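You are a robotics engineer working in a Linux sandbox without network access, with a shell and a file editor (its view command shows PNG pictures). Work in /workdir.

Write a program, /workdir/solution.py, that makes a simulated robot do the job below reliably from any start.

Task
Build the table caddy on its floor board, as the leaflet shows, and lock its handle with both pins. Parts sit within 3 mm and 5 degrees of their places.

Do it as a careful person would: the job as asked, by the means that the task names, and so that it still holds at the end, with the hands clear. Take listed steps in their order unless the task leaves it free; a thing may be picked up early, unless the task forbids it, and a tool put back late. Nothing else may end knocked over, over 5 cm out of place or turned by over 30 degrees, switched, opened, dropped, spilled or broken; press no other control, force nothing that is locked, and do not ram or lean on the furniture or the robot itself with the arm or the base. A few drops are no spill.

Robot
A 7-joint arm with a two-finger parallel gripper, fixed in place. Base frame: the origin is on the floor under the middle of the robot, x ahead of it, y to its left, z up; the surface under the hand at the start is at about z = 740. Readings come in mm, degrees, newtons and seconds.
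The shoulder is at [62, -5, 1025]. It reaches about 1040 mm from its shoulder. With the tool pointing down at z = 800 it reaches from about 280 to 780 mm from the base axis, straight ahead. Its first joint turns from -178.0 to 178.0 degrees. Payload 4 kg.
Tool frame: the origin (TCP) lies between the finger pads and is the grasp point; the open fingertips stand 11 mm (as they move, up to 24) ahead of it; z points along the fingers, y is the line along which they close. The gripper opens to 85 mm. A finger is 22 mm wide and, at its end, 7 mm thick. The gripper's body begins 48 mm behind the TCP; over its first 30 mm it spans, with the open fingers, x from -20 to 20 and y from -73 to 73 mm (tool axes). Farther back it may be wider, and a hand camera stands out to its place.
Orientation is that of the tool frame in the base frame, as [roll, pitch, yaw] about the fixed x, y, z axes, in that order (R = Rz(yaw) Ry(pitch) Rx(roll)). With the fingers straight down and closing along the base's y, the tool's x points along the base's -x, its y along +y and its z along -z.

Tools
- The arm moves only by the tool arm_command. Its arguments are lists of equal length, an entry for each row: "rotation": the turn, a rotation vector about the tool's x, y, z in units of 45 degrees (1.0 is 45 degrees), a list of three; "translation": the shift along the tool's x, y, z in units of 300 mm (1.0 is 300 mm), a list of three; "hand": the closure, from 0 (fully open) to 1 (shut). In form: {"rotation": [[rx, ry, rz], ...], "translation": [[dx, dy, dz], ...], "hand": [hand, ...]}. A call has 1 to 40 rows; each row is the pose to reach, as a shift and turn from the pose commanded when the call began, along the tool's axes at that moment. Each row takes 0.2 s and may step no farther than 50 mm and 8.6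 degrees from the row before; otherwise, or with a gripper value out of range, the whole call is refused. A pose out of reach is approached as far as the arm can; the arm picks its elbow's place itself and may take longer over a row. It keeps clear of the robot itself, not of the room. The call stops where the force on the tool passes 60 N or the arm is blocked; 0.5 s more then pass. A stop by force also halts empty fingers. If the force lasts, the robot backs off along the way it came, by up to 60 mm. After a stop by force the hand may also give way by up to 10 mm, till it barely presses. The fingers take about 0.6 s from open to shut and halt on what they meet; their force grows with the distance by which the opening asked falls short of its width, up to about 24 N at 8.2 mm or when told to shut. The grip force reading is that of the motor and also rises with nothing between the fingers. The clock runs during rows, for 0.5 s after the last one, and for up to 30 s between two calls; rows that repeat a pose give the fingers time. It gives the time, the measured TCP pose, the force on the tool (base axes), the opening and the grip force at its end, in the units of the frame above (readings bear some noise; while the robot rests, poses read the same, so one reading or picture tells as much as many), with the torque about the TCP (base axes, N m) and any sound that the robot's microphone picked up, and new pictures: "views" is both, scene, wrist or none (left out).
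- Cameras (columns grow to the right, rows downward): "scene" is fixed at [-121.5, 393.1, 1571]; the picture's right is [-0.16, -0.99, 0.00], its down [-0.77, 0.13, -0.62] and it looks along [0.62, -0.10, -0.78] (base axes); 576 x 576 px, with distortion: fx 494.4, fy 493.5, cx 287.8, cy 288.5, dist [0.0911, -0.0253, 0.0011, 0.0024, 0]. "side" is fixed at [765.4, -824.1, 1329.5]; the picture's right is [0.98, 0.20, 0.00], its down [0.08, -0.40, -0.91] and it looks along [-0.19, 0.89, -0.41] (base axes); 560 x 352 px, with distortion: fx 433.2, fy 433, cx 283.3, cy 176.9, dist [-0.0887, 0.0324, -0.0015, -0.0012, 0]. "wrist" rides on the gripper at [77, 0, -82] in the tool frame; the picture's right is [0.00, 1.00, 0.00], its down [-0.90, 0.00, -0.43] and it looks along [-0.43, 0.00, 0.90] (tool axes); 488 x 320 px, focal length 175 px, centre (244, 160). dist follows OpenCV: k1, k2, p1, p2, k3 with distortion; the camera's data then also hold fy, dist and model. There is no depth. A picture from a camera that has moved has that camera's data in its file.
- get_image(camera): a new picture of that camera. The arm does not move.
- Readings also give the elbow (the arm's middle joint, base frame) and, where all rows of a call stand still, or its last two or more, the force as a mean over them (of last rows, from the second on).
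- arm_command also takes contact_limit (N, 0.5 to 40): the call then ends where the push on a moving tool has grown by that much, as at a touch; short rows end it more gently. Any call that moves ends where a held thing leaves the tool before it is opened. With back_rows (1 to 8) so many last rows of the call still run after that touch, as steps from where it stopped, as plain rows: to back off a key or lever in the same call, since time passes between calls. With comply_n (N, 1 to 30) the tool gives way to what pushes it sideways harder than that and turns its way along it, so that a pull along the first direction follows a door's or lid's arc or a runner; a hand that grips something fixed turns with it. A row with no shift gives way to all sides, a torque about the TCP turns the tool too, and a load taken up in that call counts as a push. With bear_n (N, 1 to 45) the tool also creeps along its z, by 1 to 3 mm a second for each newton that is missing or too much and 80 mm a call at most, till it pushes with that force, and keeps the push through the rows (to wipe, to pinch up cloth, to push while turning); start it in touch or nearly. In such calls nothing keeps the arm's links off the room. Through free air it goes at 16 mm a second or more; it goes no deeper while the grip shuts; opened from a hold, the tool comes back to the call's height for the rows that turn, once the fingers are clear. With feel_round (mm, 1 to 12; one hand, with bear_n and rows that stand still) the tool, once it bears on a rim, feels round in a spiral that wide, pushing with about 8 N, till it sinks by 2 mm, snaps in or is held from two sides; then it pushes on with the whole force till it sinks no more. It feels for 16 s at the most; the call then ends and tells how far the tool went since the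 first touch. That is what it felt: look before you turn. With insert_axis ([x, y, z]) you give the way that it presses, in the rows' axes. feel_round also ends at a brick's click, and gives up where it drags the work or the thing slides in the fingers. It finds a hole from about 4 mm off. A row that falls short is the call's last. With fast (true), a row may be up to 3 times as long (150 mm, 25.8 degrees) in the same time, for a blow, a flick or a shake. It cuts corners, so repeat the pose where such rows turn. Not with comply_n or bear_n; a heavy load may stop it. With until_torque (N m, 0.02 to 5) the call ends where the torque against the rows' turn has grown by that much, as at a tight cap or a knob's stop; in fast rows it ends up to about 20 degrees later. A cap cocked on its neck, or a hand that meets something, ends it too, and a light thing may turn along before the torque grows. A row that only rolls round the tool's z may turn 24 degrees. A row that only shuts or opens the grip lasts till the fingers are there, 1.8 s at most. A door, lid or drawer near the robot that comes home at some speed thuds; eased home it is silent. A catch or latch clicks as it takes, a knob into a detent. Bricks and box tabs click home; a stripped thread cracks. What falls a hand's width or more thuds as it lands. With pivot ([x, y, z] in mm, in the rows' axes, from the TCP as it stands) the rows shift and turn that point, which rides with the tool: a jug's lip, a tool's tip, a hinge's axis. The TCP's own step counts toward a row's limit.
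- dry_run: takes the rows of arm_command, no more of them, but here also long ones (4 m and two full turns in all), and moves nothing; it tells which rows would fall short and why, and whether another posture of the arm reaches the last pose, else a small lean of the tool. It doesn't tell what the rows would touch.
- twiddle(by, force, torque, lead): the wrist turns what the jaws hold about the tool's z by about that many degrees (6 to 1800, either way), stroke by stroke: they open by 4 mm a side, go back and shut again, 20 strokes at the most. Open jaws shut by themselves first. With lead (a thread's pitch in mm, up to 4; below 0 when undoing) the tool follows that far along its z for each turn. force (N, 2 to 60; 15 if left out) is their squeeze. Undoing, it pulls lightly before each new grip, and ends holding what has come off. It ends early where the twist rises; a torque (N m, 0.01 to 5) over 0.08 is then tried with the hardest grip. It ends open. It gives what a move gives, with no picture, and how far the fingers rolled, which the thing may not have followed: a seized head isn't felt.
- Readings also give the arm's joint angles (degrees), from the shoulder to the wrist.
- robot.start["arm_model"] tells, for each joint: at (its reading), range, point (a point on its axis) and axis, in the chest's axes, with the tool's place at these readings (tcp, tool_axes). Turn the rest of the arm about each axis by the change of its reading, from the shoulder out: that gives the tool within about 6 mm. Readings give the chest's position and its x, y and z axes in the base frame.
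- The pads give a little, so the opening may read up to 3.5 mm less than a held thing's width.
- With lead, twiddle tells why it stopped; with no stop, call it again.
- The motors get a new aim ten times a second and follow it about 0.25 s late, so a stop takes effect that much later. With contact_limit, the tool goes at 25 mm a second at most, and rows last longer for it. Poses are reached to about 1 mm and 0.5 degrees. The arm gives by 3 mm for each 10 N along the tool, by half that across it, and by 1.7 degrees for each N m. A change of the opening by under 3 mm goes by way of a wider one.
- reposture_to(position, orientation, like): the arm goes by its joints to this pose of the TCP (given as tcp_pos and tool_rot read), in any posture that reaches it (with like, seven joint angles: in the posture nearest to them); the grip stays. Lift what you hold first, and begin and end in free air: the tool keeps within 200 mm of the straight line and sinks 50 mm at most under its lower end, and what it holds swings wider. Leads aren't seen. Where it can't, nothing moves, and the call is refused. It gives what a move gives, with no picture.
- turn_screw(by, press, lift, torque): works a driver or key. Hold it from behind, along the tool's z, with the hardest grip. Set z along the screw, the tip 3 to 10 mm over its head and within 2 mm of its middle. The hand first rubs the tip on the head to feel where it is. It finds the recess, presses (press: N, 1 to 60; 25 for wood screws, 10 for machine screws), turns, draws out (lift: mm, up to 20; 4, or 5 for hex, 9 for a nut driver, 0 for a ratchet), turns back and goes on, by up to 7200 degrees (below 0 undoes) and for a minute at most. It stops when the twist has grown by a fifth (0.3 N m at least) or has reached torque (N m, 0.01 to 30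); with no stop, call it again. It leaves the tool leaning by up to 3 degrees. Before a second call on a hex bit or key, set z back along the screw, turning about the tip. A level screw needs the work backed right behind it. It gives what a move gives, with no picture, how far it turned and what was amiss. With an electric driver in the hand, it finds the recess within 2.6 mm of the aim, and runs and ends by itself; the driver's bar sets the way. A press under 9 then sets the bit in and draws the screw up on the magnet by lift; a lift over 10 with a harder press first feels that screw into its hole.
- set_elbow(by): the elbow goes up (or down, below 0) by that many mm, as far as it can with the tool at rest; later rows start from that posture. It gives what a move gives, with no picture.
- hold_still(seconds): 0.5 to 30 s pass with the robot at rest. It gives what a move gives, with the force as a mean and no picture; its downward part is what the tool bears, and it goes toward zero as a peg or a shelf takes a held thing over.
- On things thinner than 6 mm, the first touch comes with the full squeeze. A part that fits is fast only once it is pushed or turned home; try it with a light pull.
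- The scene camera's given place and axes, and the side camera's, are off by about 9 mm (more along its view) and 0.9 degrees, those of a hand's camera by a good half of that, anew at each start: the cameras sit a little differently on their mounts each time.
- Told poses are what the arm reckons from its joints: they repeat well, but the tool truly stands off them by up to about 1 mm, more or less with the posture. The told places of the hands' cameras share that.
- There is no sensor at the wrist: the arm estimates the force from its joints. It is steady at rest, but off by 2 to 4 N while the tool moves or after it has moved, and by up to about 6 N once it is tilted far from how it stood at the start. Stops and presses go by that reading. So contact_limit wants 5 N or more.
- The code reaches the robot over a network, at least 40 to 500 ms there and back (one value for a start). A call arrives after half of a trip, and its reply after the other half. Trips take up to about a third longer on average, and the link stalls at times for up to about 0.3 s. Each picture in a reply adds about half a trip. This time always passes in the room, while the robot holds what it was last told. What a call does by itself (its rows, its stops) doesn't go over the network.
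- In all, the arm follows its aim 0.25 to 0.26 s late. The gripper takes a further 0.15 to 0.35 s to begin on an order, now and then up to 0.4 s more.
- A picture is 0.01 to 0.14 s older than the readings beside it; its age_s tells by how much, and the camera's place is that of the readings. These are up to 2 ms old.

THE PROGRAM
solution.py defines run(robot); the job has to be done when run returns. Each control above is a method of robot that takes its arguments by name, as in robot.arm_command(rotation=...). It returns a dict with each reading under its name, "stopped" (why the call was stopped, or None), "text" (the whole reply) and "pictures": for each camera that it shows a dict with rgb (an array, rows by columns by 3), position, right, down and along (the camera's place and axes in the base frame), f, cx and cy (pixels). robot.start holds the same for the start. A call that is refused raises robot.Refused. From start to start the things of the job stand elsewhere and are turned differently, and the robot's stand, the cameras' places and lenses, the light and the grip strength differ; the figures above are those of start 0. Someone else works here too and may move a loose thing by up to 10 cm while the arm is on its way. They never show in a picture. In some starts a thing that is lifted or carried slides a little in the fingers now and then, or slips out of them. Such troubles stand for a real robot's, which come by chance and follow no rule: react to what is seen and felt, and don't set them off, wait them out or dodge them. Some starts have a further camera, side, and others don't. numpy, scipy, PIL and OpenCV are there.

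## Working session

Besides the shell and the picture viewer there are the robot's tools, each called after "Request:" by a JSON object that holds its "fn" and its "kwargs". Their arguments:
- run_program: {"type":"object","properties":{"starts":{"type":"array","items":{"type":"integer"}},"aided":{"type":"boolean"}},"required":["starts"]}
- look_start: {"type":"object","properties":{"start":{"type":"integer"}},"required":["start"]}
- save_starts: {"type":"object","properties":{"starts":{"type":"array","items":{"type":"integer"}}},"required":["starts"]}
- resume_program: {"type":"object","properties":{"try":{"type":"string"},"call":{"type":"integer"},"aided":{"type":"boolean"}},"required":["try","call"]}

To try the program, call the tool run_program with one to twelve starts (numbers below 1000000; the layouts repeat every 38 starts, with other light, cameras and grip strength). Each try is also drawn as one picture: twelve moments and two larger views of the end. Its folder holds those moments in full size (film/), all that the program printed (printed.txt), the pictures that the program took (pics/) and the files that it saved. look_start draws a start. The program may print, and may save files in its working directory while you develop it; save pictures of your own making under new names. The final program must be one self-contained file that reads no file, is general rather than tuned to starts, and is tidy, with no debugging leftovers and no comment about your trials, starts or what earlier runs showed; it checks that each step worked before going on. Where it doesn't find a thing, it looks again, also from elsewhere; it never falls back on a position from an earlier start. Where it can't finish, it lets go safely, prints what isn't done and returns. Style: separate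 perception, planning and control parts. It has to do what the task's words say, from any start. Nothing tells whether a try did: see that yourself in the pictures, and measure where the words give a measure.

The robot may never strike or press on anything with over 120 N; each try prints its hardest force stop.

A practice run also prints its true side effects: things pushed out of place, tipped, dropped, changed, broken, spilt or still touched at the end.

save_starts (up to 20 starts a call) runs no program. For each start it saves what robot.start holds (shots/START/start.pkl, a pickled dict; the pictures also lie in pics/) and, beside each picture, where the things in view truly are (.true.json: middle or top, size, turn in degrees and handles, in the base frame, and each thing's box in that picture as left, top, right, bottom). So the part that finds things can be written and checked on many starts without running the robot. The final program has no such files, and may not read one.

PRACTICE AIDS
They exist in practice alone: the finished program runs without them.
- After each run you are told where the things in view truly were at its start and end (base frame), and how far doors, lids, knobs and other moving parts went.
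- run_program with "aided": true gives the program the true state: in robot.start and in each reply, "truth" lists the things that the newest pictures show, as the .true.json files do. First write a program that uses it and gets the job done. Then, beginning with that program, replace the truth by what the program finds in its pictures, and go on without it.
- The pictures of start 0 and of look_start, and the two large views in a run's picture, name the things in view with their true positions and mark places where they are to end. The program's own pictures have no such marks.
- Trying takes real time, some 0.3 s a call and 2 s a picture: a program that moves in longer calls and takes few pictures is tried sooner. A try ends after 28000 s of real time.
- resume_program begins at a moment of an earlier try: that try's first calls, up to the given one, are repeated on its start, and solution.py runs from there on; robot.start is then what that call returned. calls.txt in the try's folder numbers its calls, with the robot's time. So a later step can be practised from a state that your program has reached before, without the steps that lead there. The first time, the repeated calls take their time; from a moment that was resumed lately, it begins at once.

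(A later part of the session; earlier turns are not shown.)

View /workdir/v/a.jpg

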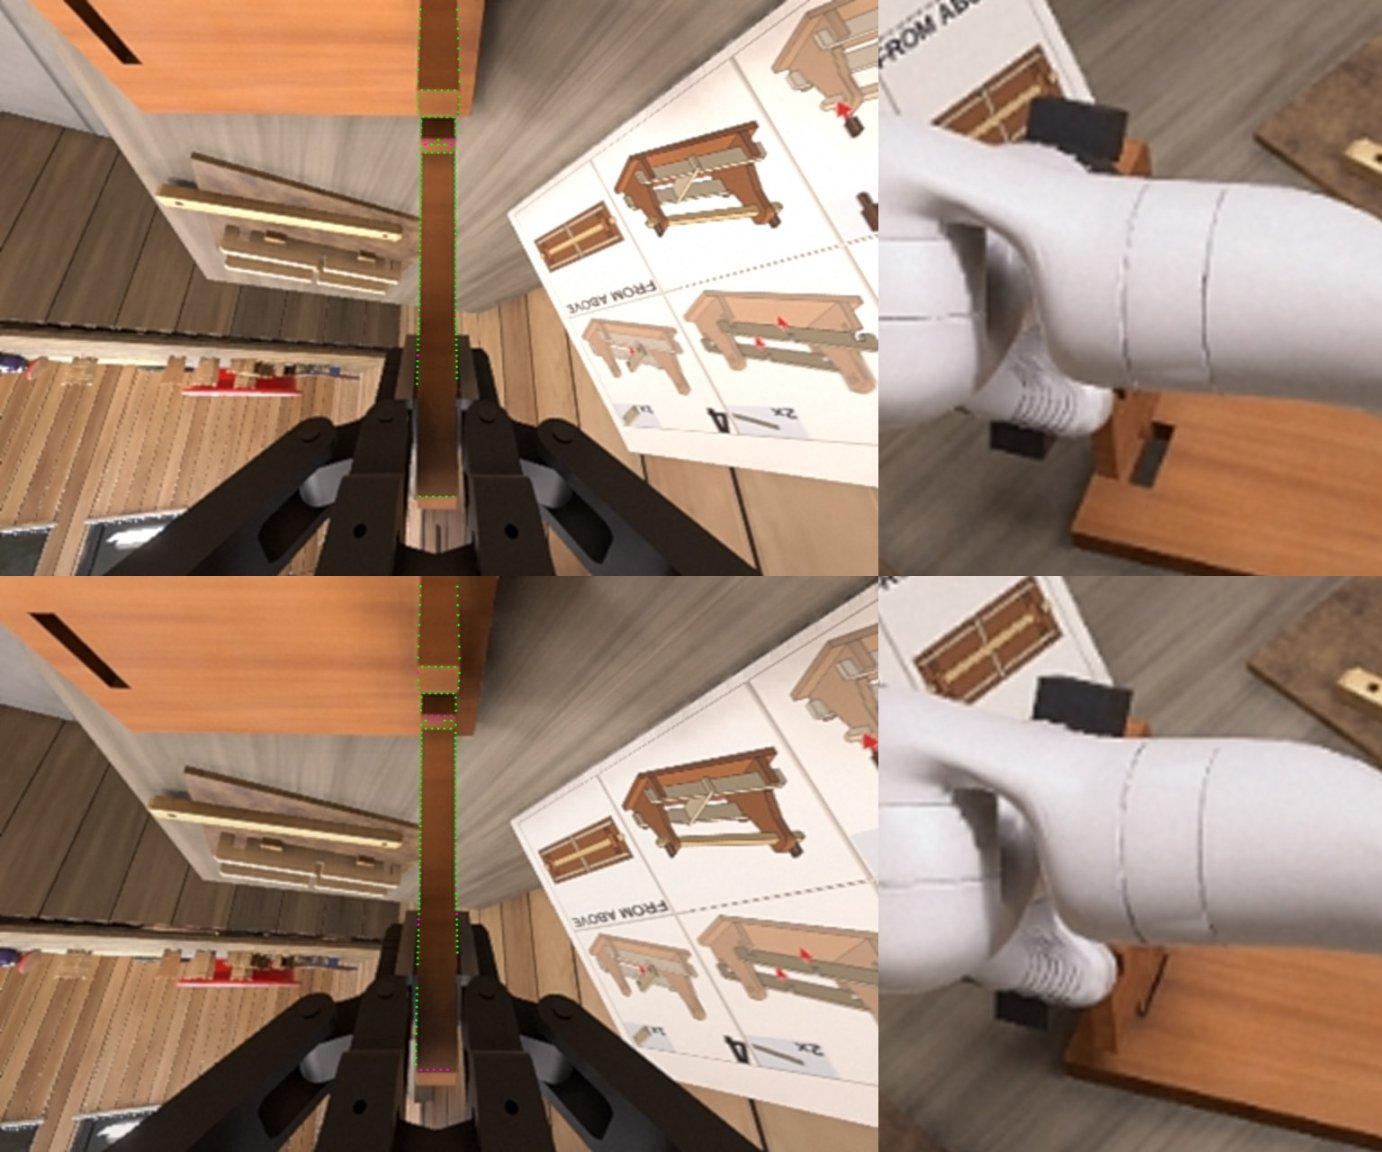

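```bash
cd /workdir && wc -l src/*.py && cat src/a_models.py src/b_fit.py
```

```text
   389 src/a_models.py
   264 src/b_fit.py
    96 src/c_find.py
   370 src/d_scene.py
   415 src/e_plan.py
   375 src/f_control.py
   248 src/g_job.py
  2157 total
"""Builds the table caddy: end boards, side rails, divider, handle bar and two pins.

Sections: geometry, models of the parts and of the hand, perception, planning, control, the job.
Lengths are in mm and angles in degrees; a pose is a 4 x 4 matrix in the robot's base frame.
"""
import collections
import contextlib
import functools
import itertools

import cv2
import numpy as np
from scipy.spatial import cKDTree
from scipy.spatial.transform import Rotation

# ======================================================================================
# Geometry
# ======================================================================================

X, Y, Z = np.eye(3)


def turn(vector):
    """Rotation matrix of a rotation vector in degrees."""
    return Rotation.from_rotvec(np.asarray(vector, float), degrees=True).as_matrix()


def turn_vector(matrix):
    return Rotation.from_matrix(matrix).as_rotvec(degrees=True)


def pose(position=(0, 0, 0), rotation=None):
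    result = np.eye(4)
    result[:3, 3] = position
    if rotation is not None:
        result[:3, :3] = rotation
    return result


def flat(x, y, z, yaw=0.0):
    return pose((x, y, z), turn(Z * yaw))


def inverse(frame):
    return pose(-frame[:3, :3].T @ frame[:3, 3], frame[:3, :3].T)


def apply(frame, points):
    return np.asarray(points, float) @ frame[:3, :3].T + frame[:3, 3]


def shifted(frame, offset):
    return pose(frame[:3, 3] + offset, frame[:3, :3])


def unit(vector):
    return vector / np.maximum(np.linalg.norm(vector, axis=-1, keepdims=True), 1e-9)


def bearing(vector):
    return np.degrees(np.arctan2(vector[1], vector[0]))


def wrap(angle):
    return (angle + 180.0) % 360.0 - 180.0


def gap(first, second):
    """Distance and angle between two poses."""
    return (np.linalg.norm(first[:3, 3] - second[:3, 3]),
            np.linalg.norm(turn_vector(first[:3, :3].T @ second[:3, :3])))


def in_pad_plane(change):
    """What is left of a change of pose, in the tool's axes, once flat pads have closed on the thing."""
    return pose(change[:3, 3] * (1, 0, 1), turn(turn_vector(change[:3, :3]) * Y))


class Boxes:
    """A set of oriented boxes, for lines of sight and for clearances."""

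    def __init__(self, centre, half, axes):
        self.centre = np.reshape(centre, (-1, 3)).astype(float)
        self.half = np.reshape(half, (-1, 3)).astype(float)
        self.axes = np.reshape(axes, (-1, 3, 3)).astype(float)

    @staticmethod
    def span(x, y, z):
        limits = np.sort(np.array([x, y, z], float))
        return Boxes(limits.mean(1), (limits[:, 1] - limits[:, 0]) / 2, np.eye(3))

    @staticmethod
    def beam(start, end, side, half_side, half_other, overhang=0.0):
        """A box from one point to another, with one of its cross axes along `side`."""
        start, end = np.asarray(start, float), np.asarray(end, float)
        along = unit(end - start)
        other = unit(np.cross(along, side))
        axes = np.column_stack([np.cross(other, along), other, along])
        return Boxes((start + end) / 2, (half_side, half_other, np.linalg.norm(end - start) / 2 + overhang), axes)

    @staticmethod
    def join(sets):
        sets = list(sets)
        if not sets:
            return Boxes([], [], [])
        return Boxes(*(np.concatenate([getattr(s, name) for s in sets]) for name in ("centre", "half", "axes")))

    def subset(self, chosen):
        return Boxes(self.centre[chosen], self.half[chosen], self.axes[chosen])

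    def moved(self, frame):
        return Boxes(apply(frame, self.centre), self.half, frame[:3, :3] @ self.axes)

    def grown(self, margin):
        return Boxes(self.centre, self.half + margin, self.axes)

    def corners(self):
        signs = np.array(list(itertools.product((-1, 1), repeat=3)))
        return (self.centre[:, None] + np.einsum("bij,bkj->bki", self.axes, signs * self.half[:, None])).reshape(-1, 3)

    def distance_to(self, points):
        """Signed distance of each point to the nearest box (negative inside)."""
        excess = np.abs(np.einsum("pbi,bij->pbj", points[:, None] - self.centre, self.axes)) - self.half
        return (np.linalg.norm(np.maximum(excess, 0), axis=2) + np.minimum(excess.max(2), 0)).min(1)

    def hide(self, eye, points):
        """For each point, whether a box lies between it and the eye."""
        hidden = np.zeros(len(points), bool)
        rays = points - eye
        length = np.linalg.norm(rays, axis=1)
        offset = self.centre - eye
        along = offset @ (rays / length[:, None]).T
        radius = np.linalg.norm(self.half, axis=1)[:, None]
        near = ((offset ** 2).sum(1)[:, None] - along ** 2 < radius ** 2) & (along - radius < length)
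        box, ray = np.nonzero(near)
        origin = np.einsum("bi,bij->bj", -offset, self.axes)[box]
        step = np.einsum("ni,nij->nj", rays[ray], self.axes[box])
        step[np.abs(step) < 1e-9] = 1e-9
        first, second = (-self.half[box] - origin) / step, (self.half[box] - origin) / step
        enter, leave = np.minimum(first, second).max(1), np.maximum(first, second).min(1)
        hidden[ray[(enter < leave) & (enter < 1 - 0.5 / length[ray]) & (leave > 0)]] = True
        return hidden

    def clearance(self, other, enough=40.0):
        """A lower bound of the distance between two sets (separating axes), capped at `enough`."""
        offset = other.centre - self.centre[:, None]
        reach = np.linalg.norm(self.half, axis=1)[:, None] + np.linalg.norm(other.half, axis=1)
        i, j = np.nonzero(np.linalg.norm(offset, axis=2) - reach < enough)
        if len(i) == 0:
            return enough
        a, b = self.axes[i].transpose(0, 2, 1), other.axes[j].transpose(0, 2, 1)
        crossed = np.cross(a[:, :, None], b[:, None]).reshape(-1, 9, 3)
        size = np.linalg.norm(crossed, axis=2, keepdims=True)
        axes = np.concatenate([a, b, np.where(size > 0.05, crossed / np.maximum(size, 0.05), a[:, :1])], axis=1)
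        apart = (np.abs(axes @ offset[i, j][..., None]) - np.abs(axes @ self.axes[i]) @ self.half[i][..., None]
                 - np.abs(axes @ other.axes[j]) @ other.half[j][..., None])
        return min(enough, apart.max(1).min())


# ======================================================================================
# Models
# ======================================================================================

TABLE_Z = 740.0
TABLE = Boxes.span((-2000, 2000), (-2000, 2000), (TABLE_Z - 50, TABLE_Z))
SLOT_X = 95.0          # end boards from the middle of the floor
RAIL_Y = 42.0          # side rails from the middle of the floor
RAIL_Z = 42.0          # middle of rails and divider above the floor
HOLE_Z = 145.0         # the handle's axis above the floor
END_TOP = 171.0
TENON = 15.4
PIN_X = 106.0          # pin holes from the middle of the handle bar
PIN_SHANK = 24.0
PIN_HEAD = 32.0
LEAFLET_LEAN = 28.5
LEAFLET_HEIGHT = 301.0


class Shape:
    """A rigid thing: its edges (two ends, two face normals), its solid boxes and its wood."""

    def __init__(self, wood, edges, boxes, twins=()):
        self.wood = wood
        self.edges = np.array(edges, float).reshape(-1, 4, 3)
        self.boxes = Boxes.join(boxes)
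        self.twins = [np.eye(4)] + [pose(rotation=turn(axis * 180)) for axis in twins]
        self.corners = self.boxes.corners()
        self.low, self.high = self.corners.min(0), self.corners.max(0)
        self.middle = (self.low + self.high) / 2
        self.long_axis = np.eye(3)[np.argmax(self.high - self.low)]


def prism_edges(outline, half, frame=np.eye(4)):
    """Edges of an x-z outline (anticlockwise; clockwise for a hole) drawn out along y."""
    points = np.array([(x, 0.0, z) for x, z in outline])
    following = np.roll(points, -1, axis=0)
    normals = unit(np.cross(Y, following - points))
    edges = []
    for i, (a, b, normal) in enumerate(zip(points, following, normals)):
        edges += [(a + side * half * Y, b + side * half * Y, normal, side * Y) for side in (-1, 1)]
        if normal @ normals[i - 1] < 0.9:
            edges.append((a - half * Y, a + half * Y, normal, normals[i - 1]))
    return [(*apply(frame, edge[:2]), *(np.array(edge[2:]) @ frame[:3, :3].T)) for edge in edges]


def post_edges(rings, frame=np.eye(4)):
    """Edges of a stack of rectangles (half x, half y, z), lowest first."""
    signs = np.array([(1, -1), (1, 1), (-1, 1), (-1, -1)])
    points = np.array([[(sx * hx, sy * hy, z) for sx, sy in signs] for hx, hy, z in rings], float)
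    sides = unit(np.cross(np.roll(points, -1, axis=1)[:-1] - points[:-1], points[1:] - points[:-1]))
    faces = np.concatenate([np.tile(-Z, (1, 4, 1)), sides, np.tile(Z, (1, 4, 1))])
    edges = []
    for level, i in itertools.product(range(len(rings)), range(4)):
        edges.append((points[level, i], points[level, (i + 1) % 4], faces[level, i], faces[level + 1, i]))
        if level:
            edges.append((points[level - 1, i], points[level, i], faces[level, i], faces[level, i - 1]))
    return [(*apply(frame, edge[:2]), *(np.array(edge[2:]) @ frame[:3, :3].T)) for edge in edges]


def mirrored(right_half):
    return list(right_half) + [(-x, z) for x, z in reversed(right_half)]


def opening(x, z, half_x, half_z):
    return [(x - half_x, z - half_z), (x - half_x, z + half_z), (x + half_x, z + half_z), (x + half_x, z - half_z)]


def both_sides(x, y, z):
    return [Boxes.span(np.multiply(x, side), y, z) for side in (-1, 1)]


def floor_shape():
    """Origin in the middle of the top face; x is the long way."""
    lying = pose((0, 0, -8), turn(X * 90))
    edges = prism_edges(mirrored([(120, -56), (120, 56)]), 8, lying)
    for side in (-1, 1):
        rim = prism_edges(opening(side * SLOT_X, 0, 6.3, 20.3), 8, lying)
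        edges += [edge for edge in rim if min(edge[0][2], edge[1][2]) > -1]
    z = (-16, 0)
    boxes = [Boxes.span((-88.7, 88.7), (-56, 56), z), Boxes.span((-120, 120), (20.3, 56), z),
             Boxes.span((-120, 120), (-56, -20.3), z), *both_sides((101.3, 120), (-56, 56), z)]
    return Shape("orange", edges, boxes, [Z])


def end_board_shape():
    """Origin in the middle of the shoulder line above the tenon; y is the thickness."""
    outline = mirrored([(20, -TENON), (20, 0), (56, 0), (56, 60), (47.4, 60), (46.35, 59), (46.35, 42), (37.65, 42),
                        (37.65, 59), (36.6, 60), (33, 60), (20, 115), (20, 158), (17, 166), (10, END_TOP)])
    edges = [edge for edge in prism_edges(outline, 6) if max(edge[0][2], edge[1][2]) > -0.1
             and min(edge[0][2], edge[1][2]) > -0.1]
    edges += post_edges([(19, 4.5, -TENON), (20, 6, 1.8 - TENON), (20, 6, 0)])[:-8]
    edges += [(np.array([sx * 20, sy * 6, 1.8 - TENON]), np.array([sx * 20, sy * 6, 0]), sx * X, sy * Y)
              for sx in (-1, 1) for sy in (-1, 1)]
    edges += prism_edges(opening(0, HOLE_Z, 8.5, 8.5), 6)
    y = (-6, 6)
    boxes = [Boxes.span((-20, 20), y, (1.8 - TENON, HOLE_Z - 8.5)), Boxes.span((-19, 19), (-4.5, 4.5), (-TENON, 0)),
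             Boxes.span((-56, 56), y, (0, 42)), Boxes.span((-37.6, 37.6), y, (42, 59.6)),
             Boxes.span((-16.5, 16.5), y, (HOLE_Z + 8.5, 166)), Boxes.span((-10, 10), y, (166, END_TOP)),
             *both_sides((46.4, 56), y, (42, 59.8)), *both_sides((8.5, 20), y, (HOLE_Z - 8.5, 158.5))]
    boxes += [Boxes.beam((side * 26.2, 0, 58.4), (side * 13.2, 0, 113.4), Y, 6, 7) for side in (-1, 1)]
    return Shape("orange", edges, boxes, [Z])


def slat_shape(half_length, notch_x, notch_half, top_notch):
    """A side rail or the divider. Origin in its middle; y is the thickness; the two notches face down."""
    inner, outer = notch_x - notch_half, notch_x + notch_half
    half = [(inner - 1.2, -18), (inner, -16.8), (inner, 0), (outer, 0), (outer, -16.8), (outer + 1.2, -18),
            (half_length, -18), (half_length, 14), (half_length - 4, 18)]
    if top_notch:
        half += [(top_notch + 1.2, 18), (top_notch, 16.8), (top_notch, 0)]
    y = (-4, 4)
    boxes = [Boxes.span((-inner, inner), y, (-18, 0)), *both_sides((outer, half_length), y, (-18, 14)),
             *both_sides((top_notch + 0.6 if top_notch else 0, half_length - 3.8), y, (0, 18))]
    return Shape("pale", prism_edges(mirrored(half), 4), boxes, [Z])


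def bar_shape():
    """Origin in its middle; x is the long way and the pin holes run along z."""
    edges = post_edges([(5.3, 5.3, -124.9), (8, 8, -120), (8, 8, 120), (5.3, 5.3, 124.9)], pose(rotation=turn(Y * 90)))
    for side in (-1, 1):
        rim = prism_edges(opening(side * PIN_X, 0, 3.3, 3.3), 8, pose(rotation=turn(X * 90)))
        edges += [edge for edge in rim if abs(edge[0][2] - edge[1][2]) < 1]
    boxes = [Boxes.span((-120, 120), (-8, 8), (-8, 8)), Boxes.span((-124.9, 124.9), (-5.3, 5.3), (-5.3, 5.3))]
    return Shape("yellow", edges, boxes, [X, Y, Z])


def pin_shape():
    """Origin under the head; y is the thickness. Its edges are rounded, so it looks a little smaller than it is."""
    tip, taper = 0.3 - PIN_SHANK, 4 - PIN_SHANK
    edges = post_edges([(7.5, 3.5, 0.5), (7.5, 3.5, PIN_HEAD - 0.5)])
    edges += [edge for edge in post_edges([(1.4, 1.4, tip), (2.65, 2.65, taper), (2.65, 2.65, 0)])
              if min(edge[0][2], edge[1][2]) < -1]
    boxes = [Boxes.span((-7.5, 7.5), (-3.5, 3.5), (0.5, PIN_HEAD - 0.5)),
             Boxes.span((-2.65, 2.65), (-2.65, 2.65), (taper, 0.5)), Boxes.span((-1.4, 1.4), (-1.4, 1.4), (tip, 0))]
    return Shape("dark", edges, boxes, [Z])


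def parts_board_shape(holders):
    """Origin in the middle of the board's top; holders are blocks (x, y, half x, half y, height)."""
    edges = post_edges([(105, 135, -9), (105, 135, 0)])
    boxes = [Boxes.span((-105, 105), (-135, 135), (-9, 0))]
    for x, y, half_x, half_y, height in holders:
        edges += post_edges([(half_x, half_y, 0), (half_x, half_y, height)], pose((x, y, 0)))[4:]
        boxes.append(Boxes.span((x - half_x, x + half_x), (y - half_y, y + half_y), (0, height)))
    return Shape("board", edges, boxes)


def leaflet_shape():
    """Origin in the middle of the sheet's lower edge; the sheet leans back toward +y."""
    leaning = pose(rotation=turn(X * -LEAFLET_LEAN))
    edges = post_edges([(210, 0.5, 0), (210, 0.5, LEAFLET_HEIGHT)], leaning)
    edges = [edge for edge in edges if min(apply(inverse(leaning), edge[:2])[:, 1]) < 0]
    return Shape("paper", edges, [Boxes.span((-210, 210), (-0.5, 0.5), (0, LEAFLET_HEIGHT)).moved(leaning)])


FLOOR = floor_shape()
END_BOARD = end_board_shape()
RAIL = slat_shape(116, SLOT_X, 6.35, 4.35)
DIVIDER = slat_shape(56, RAIL_Y, 4.35, 0)
BAR = bar_shape()
PIN = pin_shape()
LEAFLET = leaflet_shape()
END_KIT = parts_board_shape([(-60, 45, 18.9, 33, 17.9), (5, 45, 18.9, 33, 17.9), (70, -60, 11.7, 11.7, 26),
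                             (70, 20, 11.7, 11.7, 26), (-30, -93.8, 20, 4, 12), (-30, -76.2, 20, 4, 12)])
< truncated lines 334-386 >
...36, 36, 50), turn(Z * yaw)), Boxes((0, 0, -280), (43, 43, 80), turn(Z * yaw))]
    for side in (-1, 1):
        joint, heel = (0, side * (inner + 7), tip - 43), (0, side * (inner + 25), tip - 50)
        knuckle = (0, side * (56 + 22 * share - 15 * share ** 2), -65 - 23 * share)
        boxes += [Boxes.beam((0, side * 12.7, -76), joint, X, 18, 6, 4), Boxes.beam(joint, heel, X, 14, 6, 3),
                  Boxes.beam(heel, knuckle, X, 14, 6.5, 6), Boxes.beam((0, side * 31, -84), knuckle, X, 8, 9)]
    return Boxes.join(boxes)


def hand_boxes(width):
    return Boxes.join([finger_boxes(width), palm_boxes(width)])


# ======================================================================================
# Perception
# ======================================================================================

class Body:
    """A thing in the room. Its pose is kept relative to the thing that it sits in, if any."""

    def __init__(self, name, shape, local=None, parent=None):
        self.name, self.shape, self.parent = name, shape, parent
        self.local = np.eye(4) if local is None else local
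        self.anchor = self.local        # where it was set down; its play in a socket is reckoned from there

    @property
    def pose(self):
        return self.parent.pose @ self.local if self.parent else self.local

    def put(self, frame, parent=None):
        self.parent = parent
        self.local = self.anchor = inverse(parent.pose) @ frame if parent else frame

    def boxes(self):
        return self.shape.boxes.moved(self.pose)

    def middle(self):
        return apply(self.pose, self.shape.middle)

    def lineage(self):
        return [self] + (self.parent.lineage() if self.parent else [])


class View:
    """A picture with its camera. `mount` is a Body whose pose corrects the camera's told place."""

    def __init__(self, name, picture, mount, robot_boxes):
        self.name, self.mount, self.robot_boxes = name, mount, robot_boxes
        self.rgb = np.asarray(picture["rgb"])
        self.image = self.rgb.astype(np.float32)
        axes = np.column_stack([picture["right"], picture["down"], picture["along"]])
        self.told = pose(picture["position"], Rotation.from_matrix(axes).as_matrix())
        self.focal = np.array([picture["f"], picture.get("fy") or picture["f"]], float)
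        self.centre = np.array([picture["cx"], picture["cy"]], float) - 0.5    # told from the first pixel's corner
        self.distortion = np.array(picture["dist"], float) if picture.get("dist") is not None else np.zeros(5)
        self.size = np.array(self.rgb.shape[1::-1])
        self.slack = Body("slack", None)

    @property
    def pose(self):
        return self.told @ self.mount.local @ self.slack.local

    def project(self, points):
        """Pixel places (far outside for what is behind or beside the camera) and camera coordinates."""
        local = apply(inverse(self.pose), points)
        plane = local[..., :2] / np.maximum(local[..., 2:], 1.0)
        x, y = plane[..., 0], plane[..., 1]
        k1, k2, p1, p2, k3 = self.distortion
        r2 = x * x + y * y
        scale = 1 + r2 * (k1 + r2 * (k2 + r2 * k3))
        bent = np.stack([x * scale + 2 * p1 * x * y + p2 * (r2 + 2 * x * x),
                         y * scale + p1 * (r2 + 2 * y * y) + 2 * p2 * x * y], axis=-1)
        outside = (local[..., 2] < 15) | (r2 > 1.4 * np.sum((self.size / 2 / self.focal) ** 2))
        return np.where(outside[..., None], -1e4, bent * self.focal + self.centre), local

    def shows(self, pixels, margin=3):
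        return np.all((pixels >= margin) & (pixels <= self.size - 1 - margin), axis=-1)

    def sees(self, points, solids):
        """Which points lie in the picture with nothing in front of them."""
        seen = self.shows(self.project(points)[0])
        seen[seen] = ~Boxes.join([solids, self.robot_boxes]).hide(self.pose[:3, 3], points[seen])
        return seen


def lookup(image, pixels):
    """Bilinear values of an image at an (n, m, 2) array of pixel places."""
    pixels = pixels.astype(np.float32)
    blocks = [cv2.remap(image, pixels[i:i + 30000], None, cv2.INTER_LINEAR, borderMode=cv2.BORDER_REPLICATE)
              for i in range(0, len(pixels), 30000)]
    return np.concatenate(blocks)


class EdgeSamples:
    """Points on the edges of some bodies that a view should show."""

    def __init__(self, view, bodies, solids, spacing=3.0):
        self.view, self.bodies = view, bodies
        eye = view.pose[:3, 3]
        columns = []
        for index, body in enumerate(bodies):
            edges = body.shape.edges
            local_eye = apply(inverse(body.pose), eye)
            middles = edges[:, :2].mean(1)
            facing = np.einsum("eki,ei->ek", edges[:, 2:], unit(local_eye - middles))
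            along = edges[:, 1] - edges[:, 0]
            sight = middles - local_eye
            pixels = view.focal[0] * np.linalg.norm(np.cross(along, unit(sight)), axis=1) / np.linalg.norm(sight, axis=1)
            counts = np.where((facing.max(1) > 0) & (pixels > 2.5), np.clip(pixels / spacing, 1, 70), 0).astype(int)
            edge = np.repeat(np.arange(len(edges)), counts)
            rank = np.arange(len(edge)) - np.repeat(np.cumsum(counts) - counts, counts)
            inset = np.minimum(0.8 / pixels[edge], 0.3)
            share = inset + (1 - 2 * inset) * (rank + 0.5) / counts[edge]
            points = edges[edge, 0] + share[:, None] * along[edge]
            lifted = apply(body.pose, points + 0.15 * unit(edges[edge, 2] + edges[edge, 3]))
            keep = view.sees(lifted, solids) if len(edge) else np.zeros(0, bool)
            columns.append((np.full(keep.sum(), index), edge[keep] + 1000 * index, points[keep],
                            unit(along[edge[keep]]), facing[edge[keep]].min(1) < 0.03))
        self.owner, self.edge, self.points, self.directions, self.outline = (np.concatenate(c) for c in zip(*columns))
        self.count = len(self.owner)
        if self.count:
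            self.place()
            crowding = self.nearest_parallel()
            self.blur = np.minimum(crowding, 3.5 - crowding).clip(0)
            _, edge, members = np.unique(self.edge, return_inverse=True, return_counts=True)
            self.shared_variance = members[edge] * (0.12 + 0.45 * self.blur) ** 2    # one edge's samples err alike

    def place(self):
        frames = np.array([body.pose for body in self.bodies])[self.owner]
        self.world = np.einsum("nij,nj->ni", frames[:, :3, :3], self.points) + frames[:, :3, 3]
        self.pixels, self.local = self.view.project(self.world)
        ahead = self.view.project(self.world + 0.2 * np.einsum("nij,nj->ni", frames[:, :3, :3], self.directions))[0]
        self.tangent = unit(ahead - self.pixels)
        self.normal = self.tangent[:, ::-1] * (-1, 1)

    def nearest_parallel(self):
        """Pixels from each sample to the next edge beside it; close edges blur into one."""
        pairs = cKDTree(self.pixels).query_pairs(5.0, output_type="ndarray")
        i, j = np.concatenate([pairs, pairs[:, ::-1]]).T
        offset = self.pixels[j] - self.pixels[i]
        beside = ((self.edge[i] != self.edge[j]) & (np.abs(np.sum(self.tangent[i] * self.tangent[j], axis=1)) > 0.9)
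                  & (np.abs(np.sum(offset * self.tangent[i], axis=1)) < 2.2))
        distance = np.full(self.count, 9.0)
        np.minimum.at(distance, i[beside], np.abs(np.sum(offset * self.normal[i], axis=1))[beside])
        return distance

    def profile(self, reach):
        """Places along each sample's normal, half a pixel apart, with the picture's slope and contrast there."""
        self.place()
        steps = np.arange(-np.ceil(reach) - 2, np.ceil(reach) + 2.01, 0.5)
        line = self.pixels[:, None] + steps[:, None] * self.normal[:, None]
        colours = sum(lookup(self.view.image, line + shift * self.tangent[:, None]) for shift in (-1, 0, 1)) / 3
        slope = np.linalg.norm(colours[:, 3:] - colours[:, :-3], axis=2)
        level = (colours[:, 1:-2].mean(2) + colours[:, 2:-1].mean(2)) / 2
        return (steps[3:] + steps[:-3]) / 2, slope, slope / (level + 40)

    def measure(self, reach):
        """Offset along the normal to the likeliest edge in the picture, and that edge's contrast."""
        places, slope, contrast = self.profile(reach)
        places, middle, contrast = places[1:-1], slope[:, 1:-1], contrast[:, 1:-1]
        peak = (middle >= slope[:, :-2]) & (middle > slope[:, 2:]) & (np.abs(places) <= reach + 0.25)
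        merit = np.where(peak, np.minimum(contrast, 0.35) * np.exp(-0.8 * (places / reach) ** 2), 0)
        best, rows = merit.argmax(1), np.arange(self.count)
        left, top, right = (slope[rows, best + k] for k in range(3))
        offset = places[best] + 0.25 * (right - left) / np.maximum(2 * top - left - right, 1e-6)
        return offset, np.where(merit[rows, best] > 0, contrast[rows, best], 0.0)

    def jacobian(self, unknowns):
        """Pixels along each sample's normal for each mm and degree that the unknown bodies and cameras move."""
        x, y, z = self.local.T
        scaled = self.normal * self.view.focal / z[:, None]
        pull = np.column_stack([scaled, -(scaled[:, 0] * x + scaled[:, 1] * y) / z]) @ self.view.pose[:3, :3].T
        movers = [(mover, mover.pose, 1, self.owner == i) for i, body in enumerate(self.bodies) for mover in body.lineage()]
        movers += [(mover, self.view.pose, -1, slice(None)) for mover in (self.view.mount, self.view.slack)]
        rows = np.zeros((self.count, len(unknowns), 6))
        for mover, frame, sign, which in movers:
            if mover in unknowns:
                moment = np.cross(self.world[which] - frame[:3, 3], pull[which]) * np.radians(1)
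                rows[which, unknowns.index(mover)] = sign * np.hstack([pull[which] @ frame[:3, :3], moment @ frame[:3, :3]])
        return rows.reshape(self.count, -1)


def spread(shift, angle):
    """Standard deviations of a pose along and about its own three axes."""
    return np.concatenate([np.broadcast_to(shift, 3), np.broadcast_to(angle, 3)]).astype(float)


def solids_of(bodies):
    return Boxes.join(body.boxes() for body in bodies).grown(-0.05)


def visible_edges(views, bodies, everything):
    solids = solids_of(everything)
    return [samples for samples in (EdgeSamples(view, bodies, solids) for view in views) if samples.count]


def move_by(unknowns, step):
    for body, change in zip(unknowns, step.reshape(-1, 6)):
        body.local = body.local @ pose(change[:3], turn(change[3:]))


def search_edges(views, tracked, everything, freedom):
    """Tries thousands of moves of the bodies in `freedom` (Body: spread) and makes the one that hits most edges."""
    unknowns, deviation = list(freedom), np.concatenate(list(freedom.values()))
    samples = visible_edges(views, tracked, everything)
    if not samples:
        return
    random, reach = np.random.default_rng(0), 40
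    rows = np.concatenate([s.jacobian(unknowns) for s in samples]) * deviation
    strength = np.concatenate([np.minimum(s.profile(reach)[2] / 0.2, 1) * (0.5 + 0.5 * s.outline[:, None]) for s in samples])
    chosen = random.permutation(np.nonzero(np.linalg.norm(rows, axis=1) > 0.5)[0])[:500]
    if len(chosen) < 6:
        return
    rows, strength = rows[chosen], strength[chosen].astype(np.float32)
    trials = np.vstack([np.zeros(len(deviation)), 1.3 * random.normal(size=(4000, len(deviation)))])
    for pixels in (5.0, 3.0, 2.0, 1.2, 0.7, 0.4):
        blurred = cv2.GaussianBlur(strength, (41, 1), max(pixels, 1.0))
        columns = np.clip(np.round(2 * trials @ rows.T + strength.shape[1] // 2).astype(int), 0, strength.shape[1] - 1)
        merit = blurred[np.arange(len(rows)), columns].mean(1) - 0.003 * np.sum(trials ** 2, axis=1)
        best = trials[np.argsort(-merit)[:40]]
        shape = np.linalg.inv(rows.T @ rows / len(rows) / (0.6 * pixels) ** 2 + 6 * np.eye(len(deviation)))
        noise = random.normal(size=(1600, len(deviation))) @ np.linalg.cholesky(shape).T
        trials = np.vstack([best, np.repeat(best, 40, axis=0) + noise])
    move_by(unknowns, best[0] * deviation)


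def fit_edges(views, tracked, everything, freedom, search=False, reaches=(3, 2, 1.3)):
    """Moves the bodies and cameras in `freedom` (Body: spread) till the tracked edges lie on those in the pictures.

    Returns the remaining standard deviations of each of them.
    """
    unknowns = list(freedom)
    prior = [body.local.copy() for body in unknowns]
    stiffness = np.concatenate(list(freedom.values())) ** -2.0
    normal_matrix = np.diag(stiffness)
    if search:
        search_edges(views, tracked, everything, freedom)
    for reach in reaches:
        samples = visible_edges(views, tracked, everything)
        for _ in range(2 if samples else 0):
            offsets, contrast = np.concatenate([s.measure(reach) for s in samples], axis=1)
            rows = np.concatenate([s.jacobian(unknowns) for s in samples])
            variance = (0.15 + 0.02 / np.maximum(contrast, 1e-3)) ** 2 + np.concatenate([s.shared_variance for s in samples])
            changes = [inverse(start) @ body.local for start, body in zip(prior, unknowns)]
            drift = np.concatenate([np.r_[c[:3, 3], turn_vector(c[:3, :3])] for c in changes])
            step = np.zeros(len(stiffness))
            for width in (1.0, 0.5, 0.3, 0.3):
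                weights = (contrast > 0.04) / variance / (1 + ((offsets - rows @ step) / (width * reach)) ** 2) ** 2
                normal_matrix = rows.T @ (rows * weights[:, None]) + np.diag(stiffness)
                step = np.linalg.solve(normal_matrix, rows.T @ (weights * offsets) - stiffness * drift)
            move_by(unknowns, step)
    return dict(zip(unknowns, np.sqrt(np.diag(np.linalg.inv(normal_matrix))).reshape(-1, 6)))


def edge_mask(view, bodies):
    """1 where an edge of these bodies runs through the picture, else 0."""
    mask = np.zeros(view.rgb.shape[:2], np.float32)
    for samples in visible_edges([view], bodies, bodies) if bodies else []:
        strokes = samples.pixels[:, None] + np.array([[-1.5], [1.5]]) * samples.tangent[:, None]
        cv2.polylines(mask, np.round(strokes).astype(np.int32), False, 1)
    return cv2.GaussianBlur(mask, (3, 3), 0)


def edge_support(views, bodies, everything, masks=None):
    """The share of these bodies' outlines that the pictures confirm, and how many points were tried.

    `masks` gives, for each view, the edges that other things account for; these prove nothing.
    """
    found = tried = 0
    for samples in visible_edges(views, bodies, everything):
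        offset, contrast = samples.measure(1.5)
        telling = samples.outline & (lookup(masks[samples.view], samples.pixels[None])[0] < 0.3 if masks else True)
        found += np.sum((np.clip(contrast / 0.08, 0, 1) * (np.abs(offset) < 0.8 + 0.5 * samples.blur))[telling])
        tried += np.sum(telling)
    return found / max(tried, 1), tried
```

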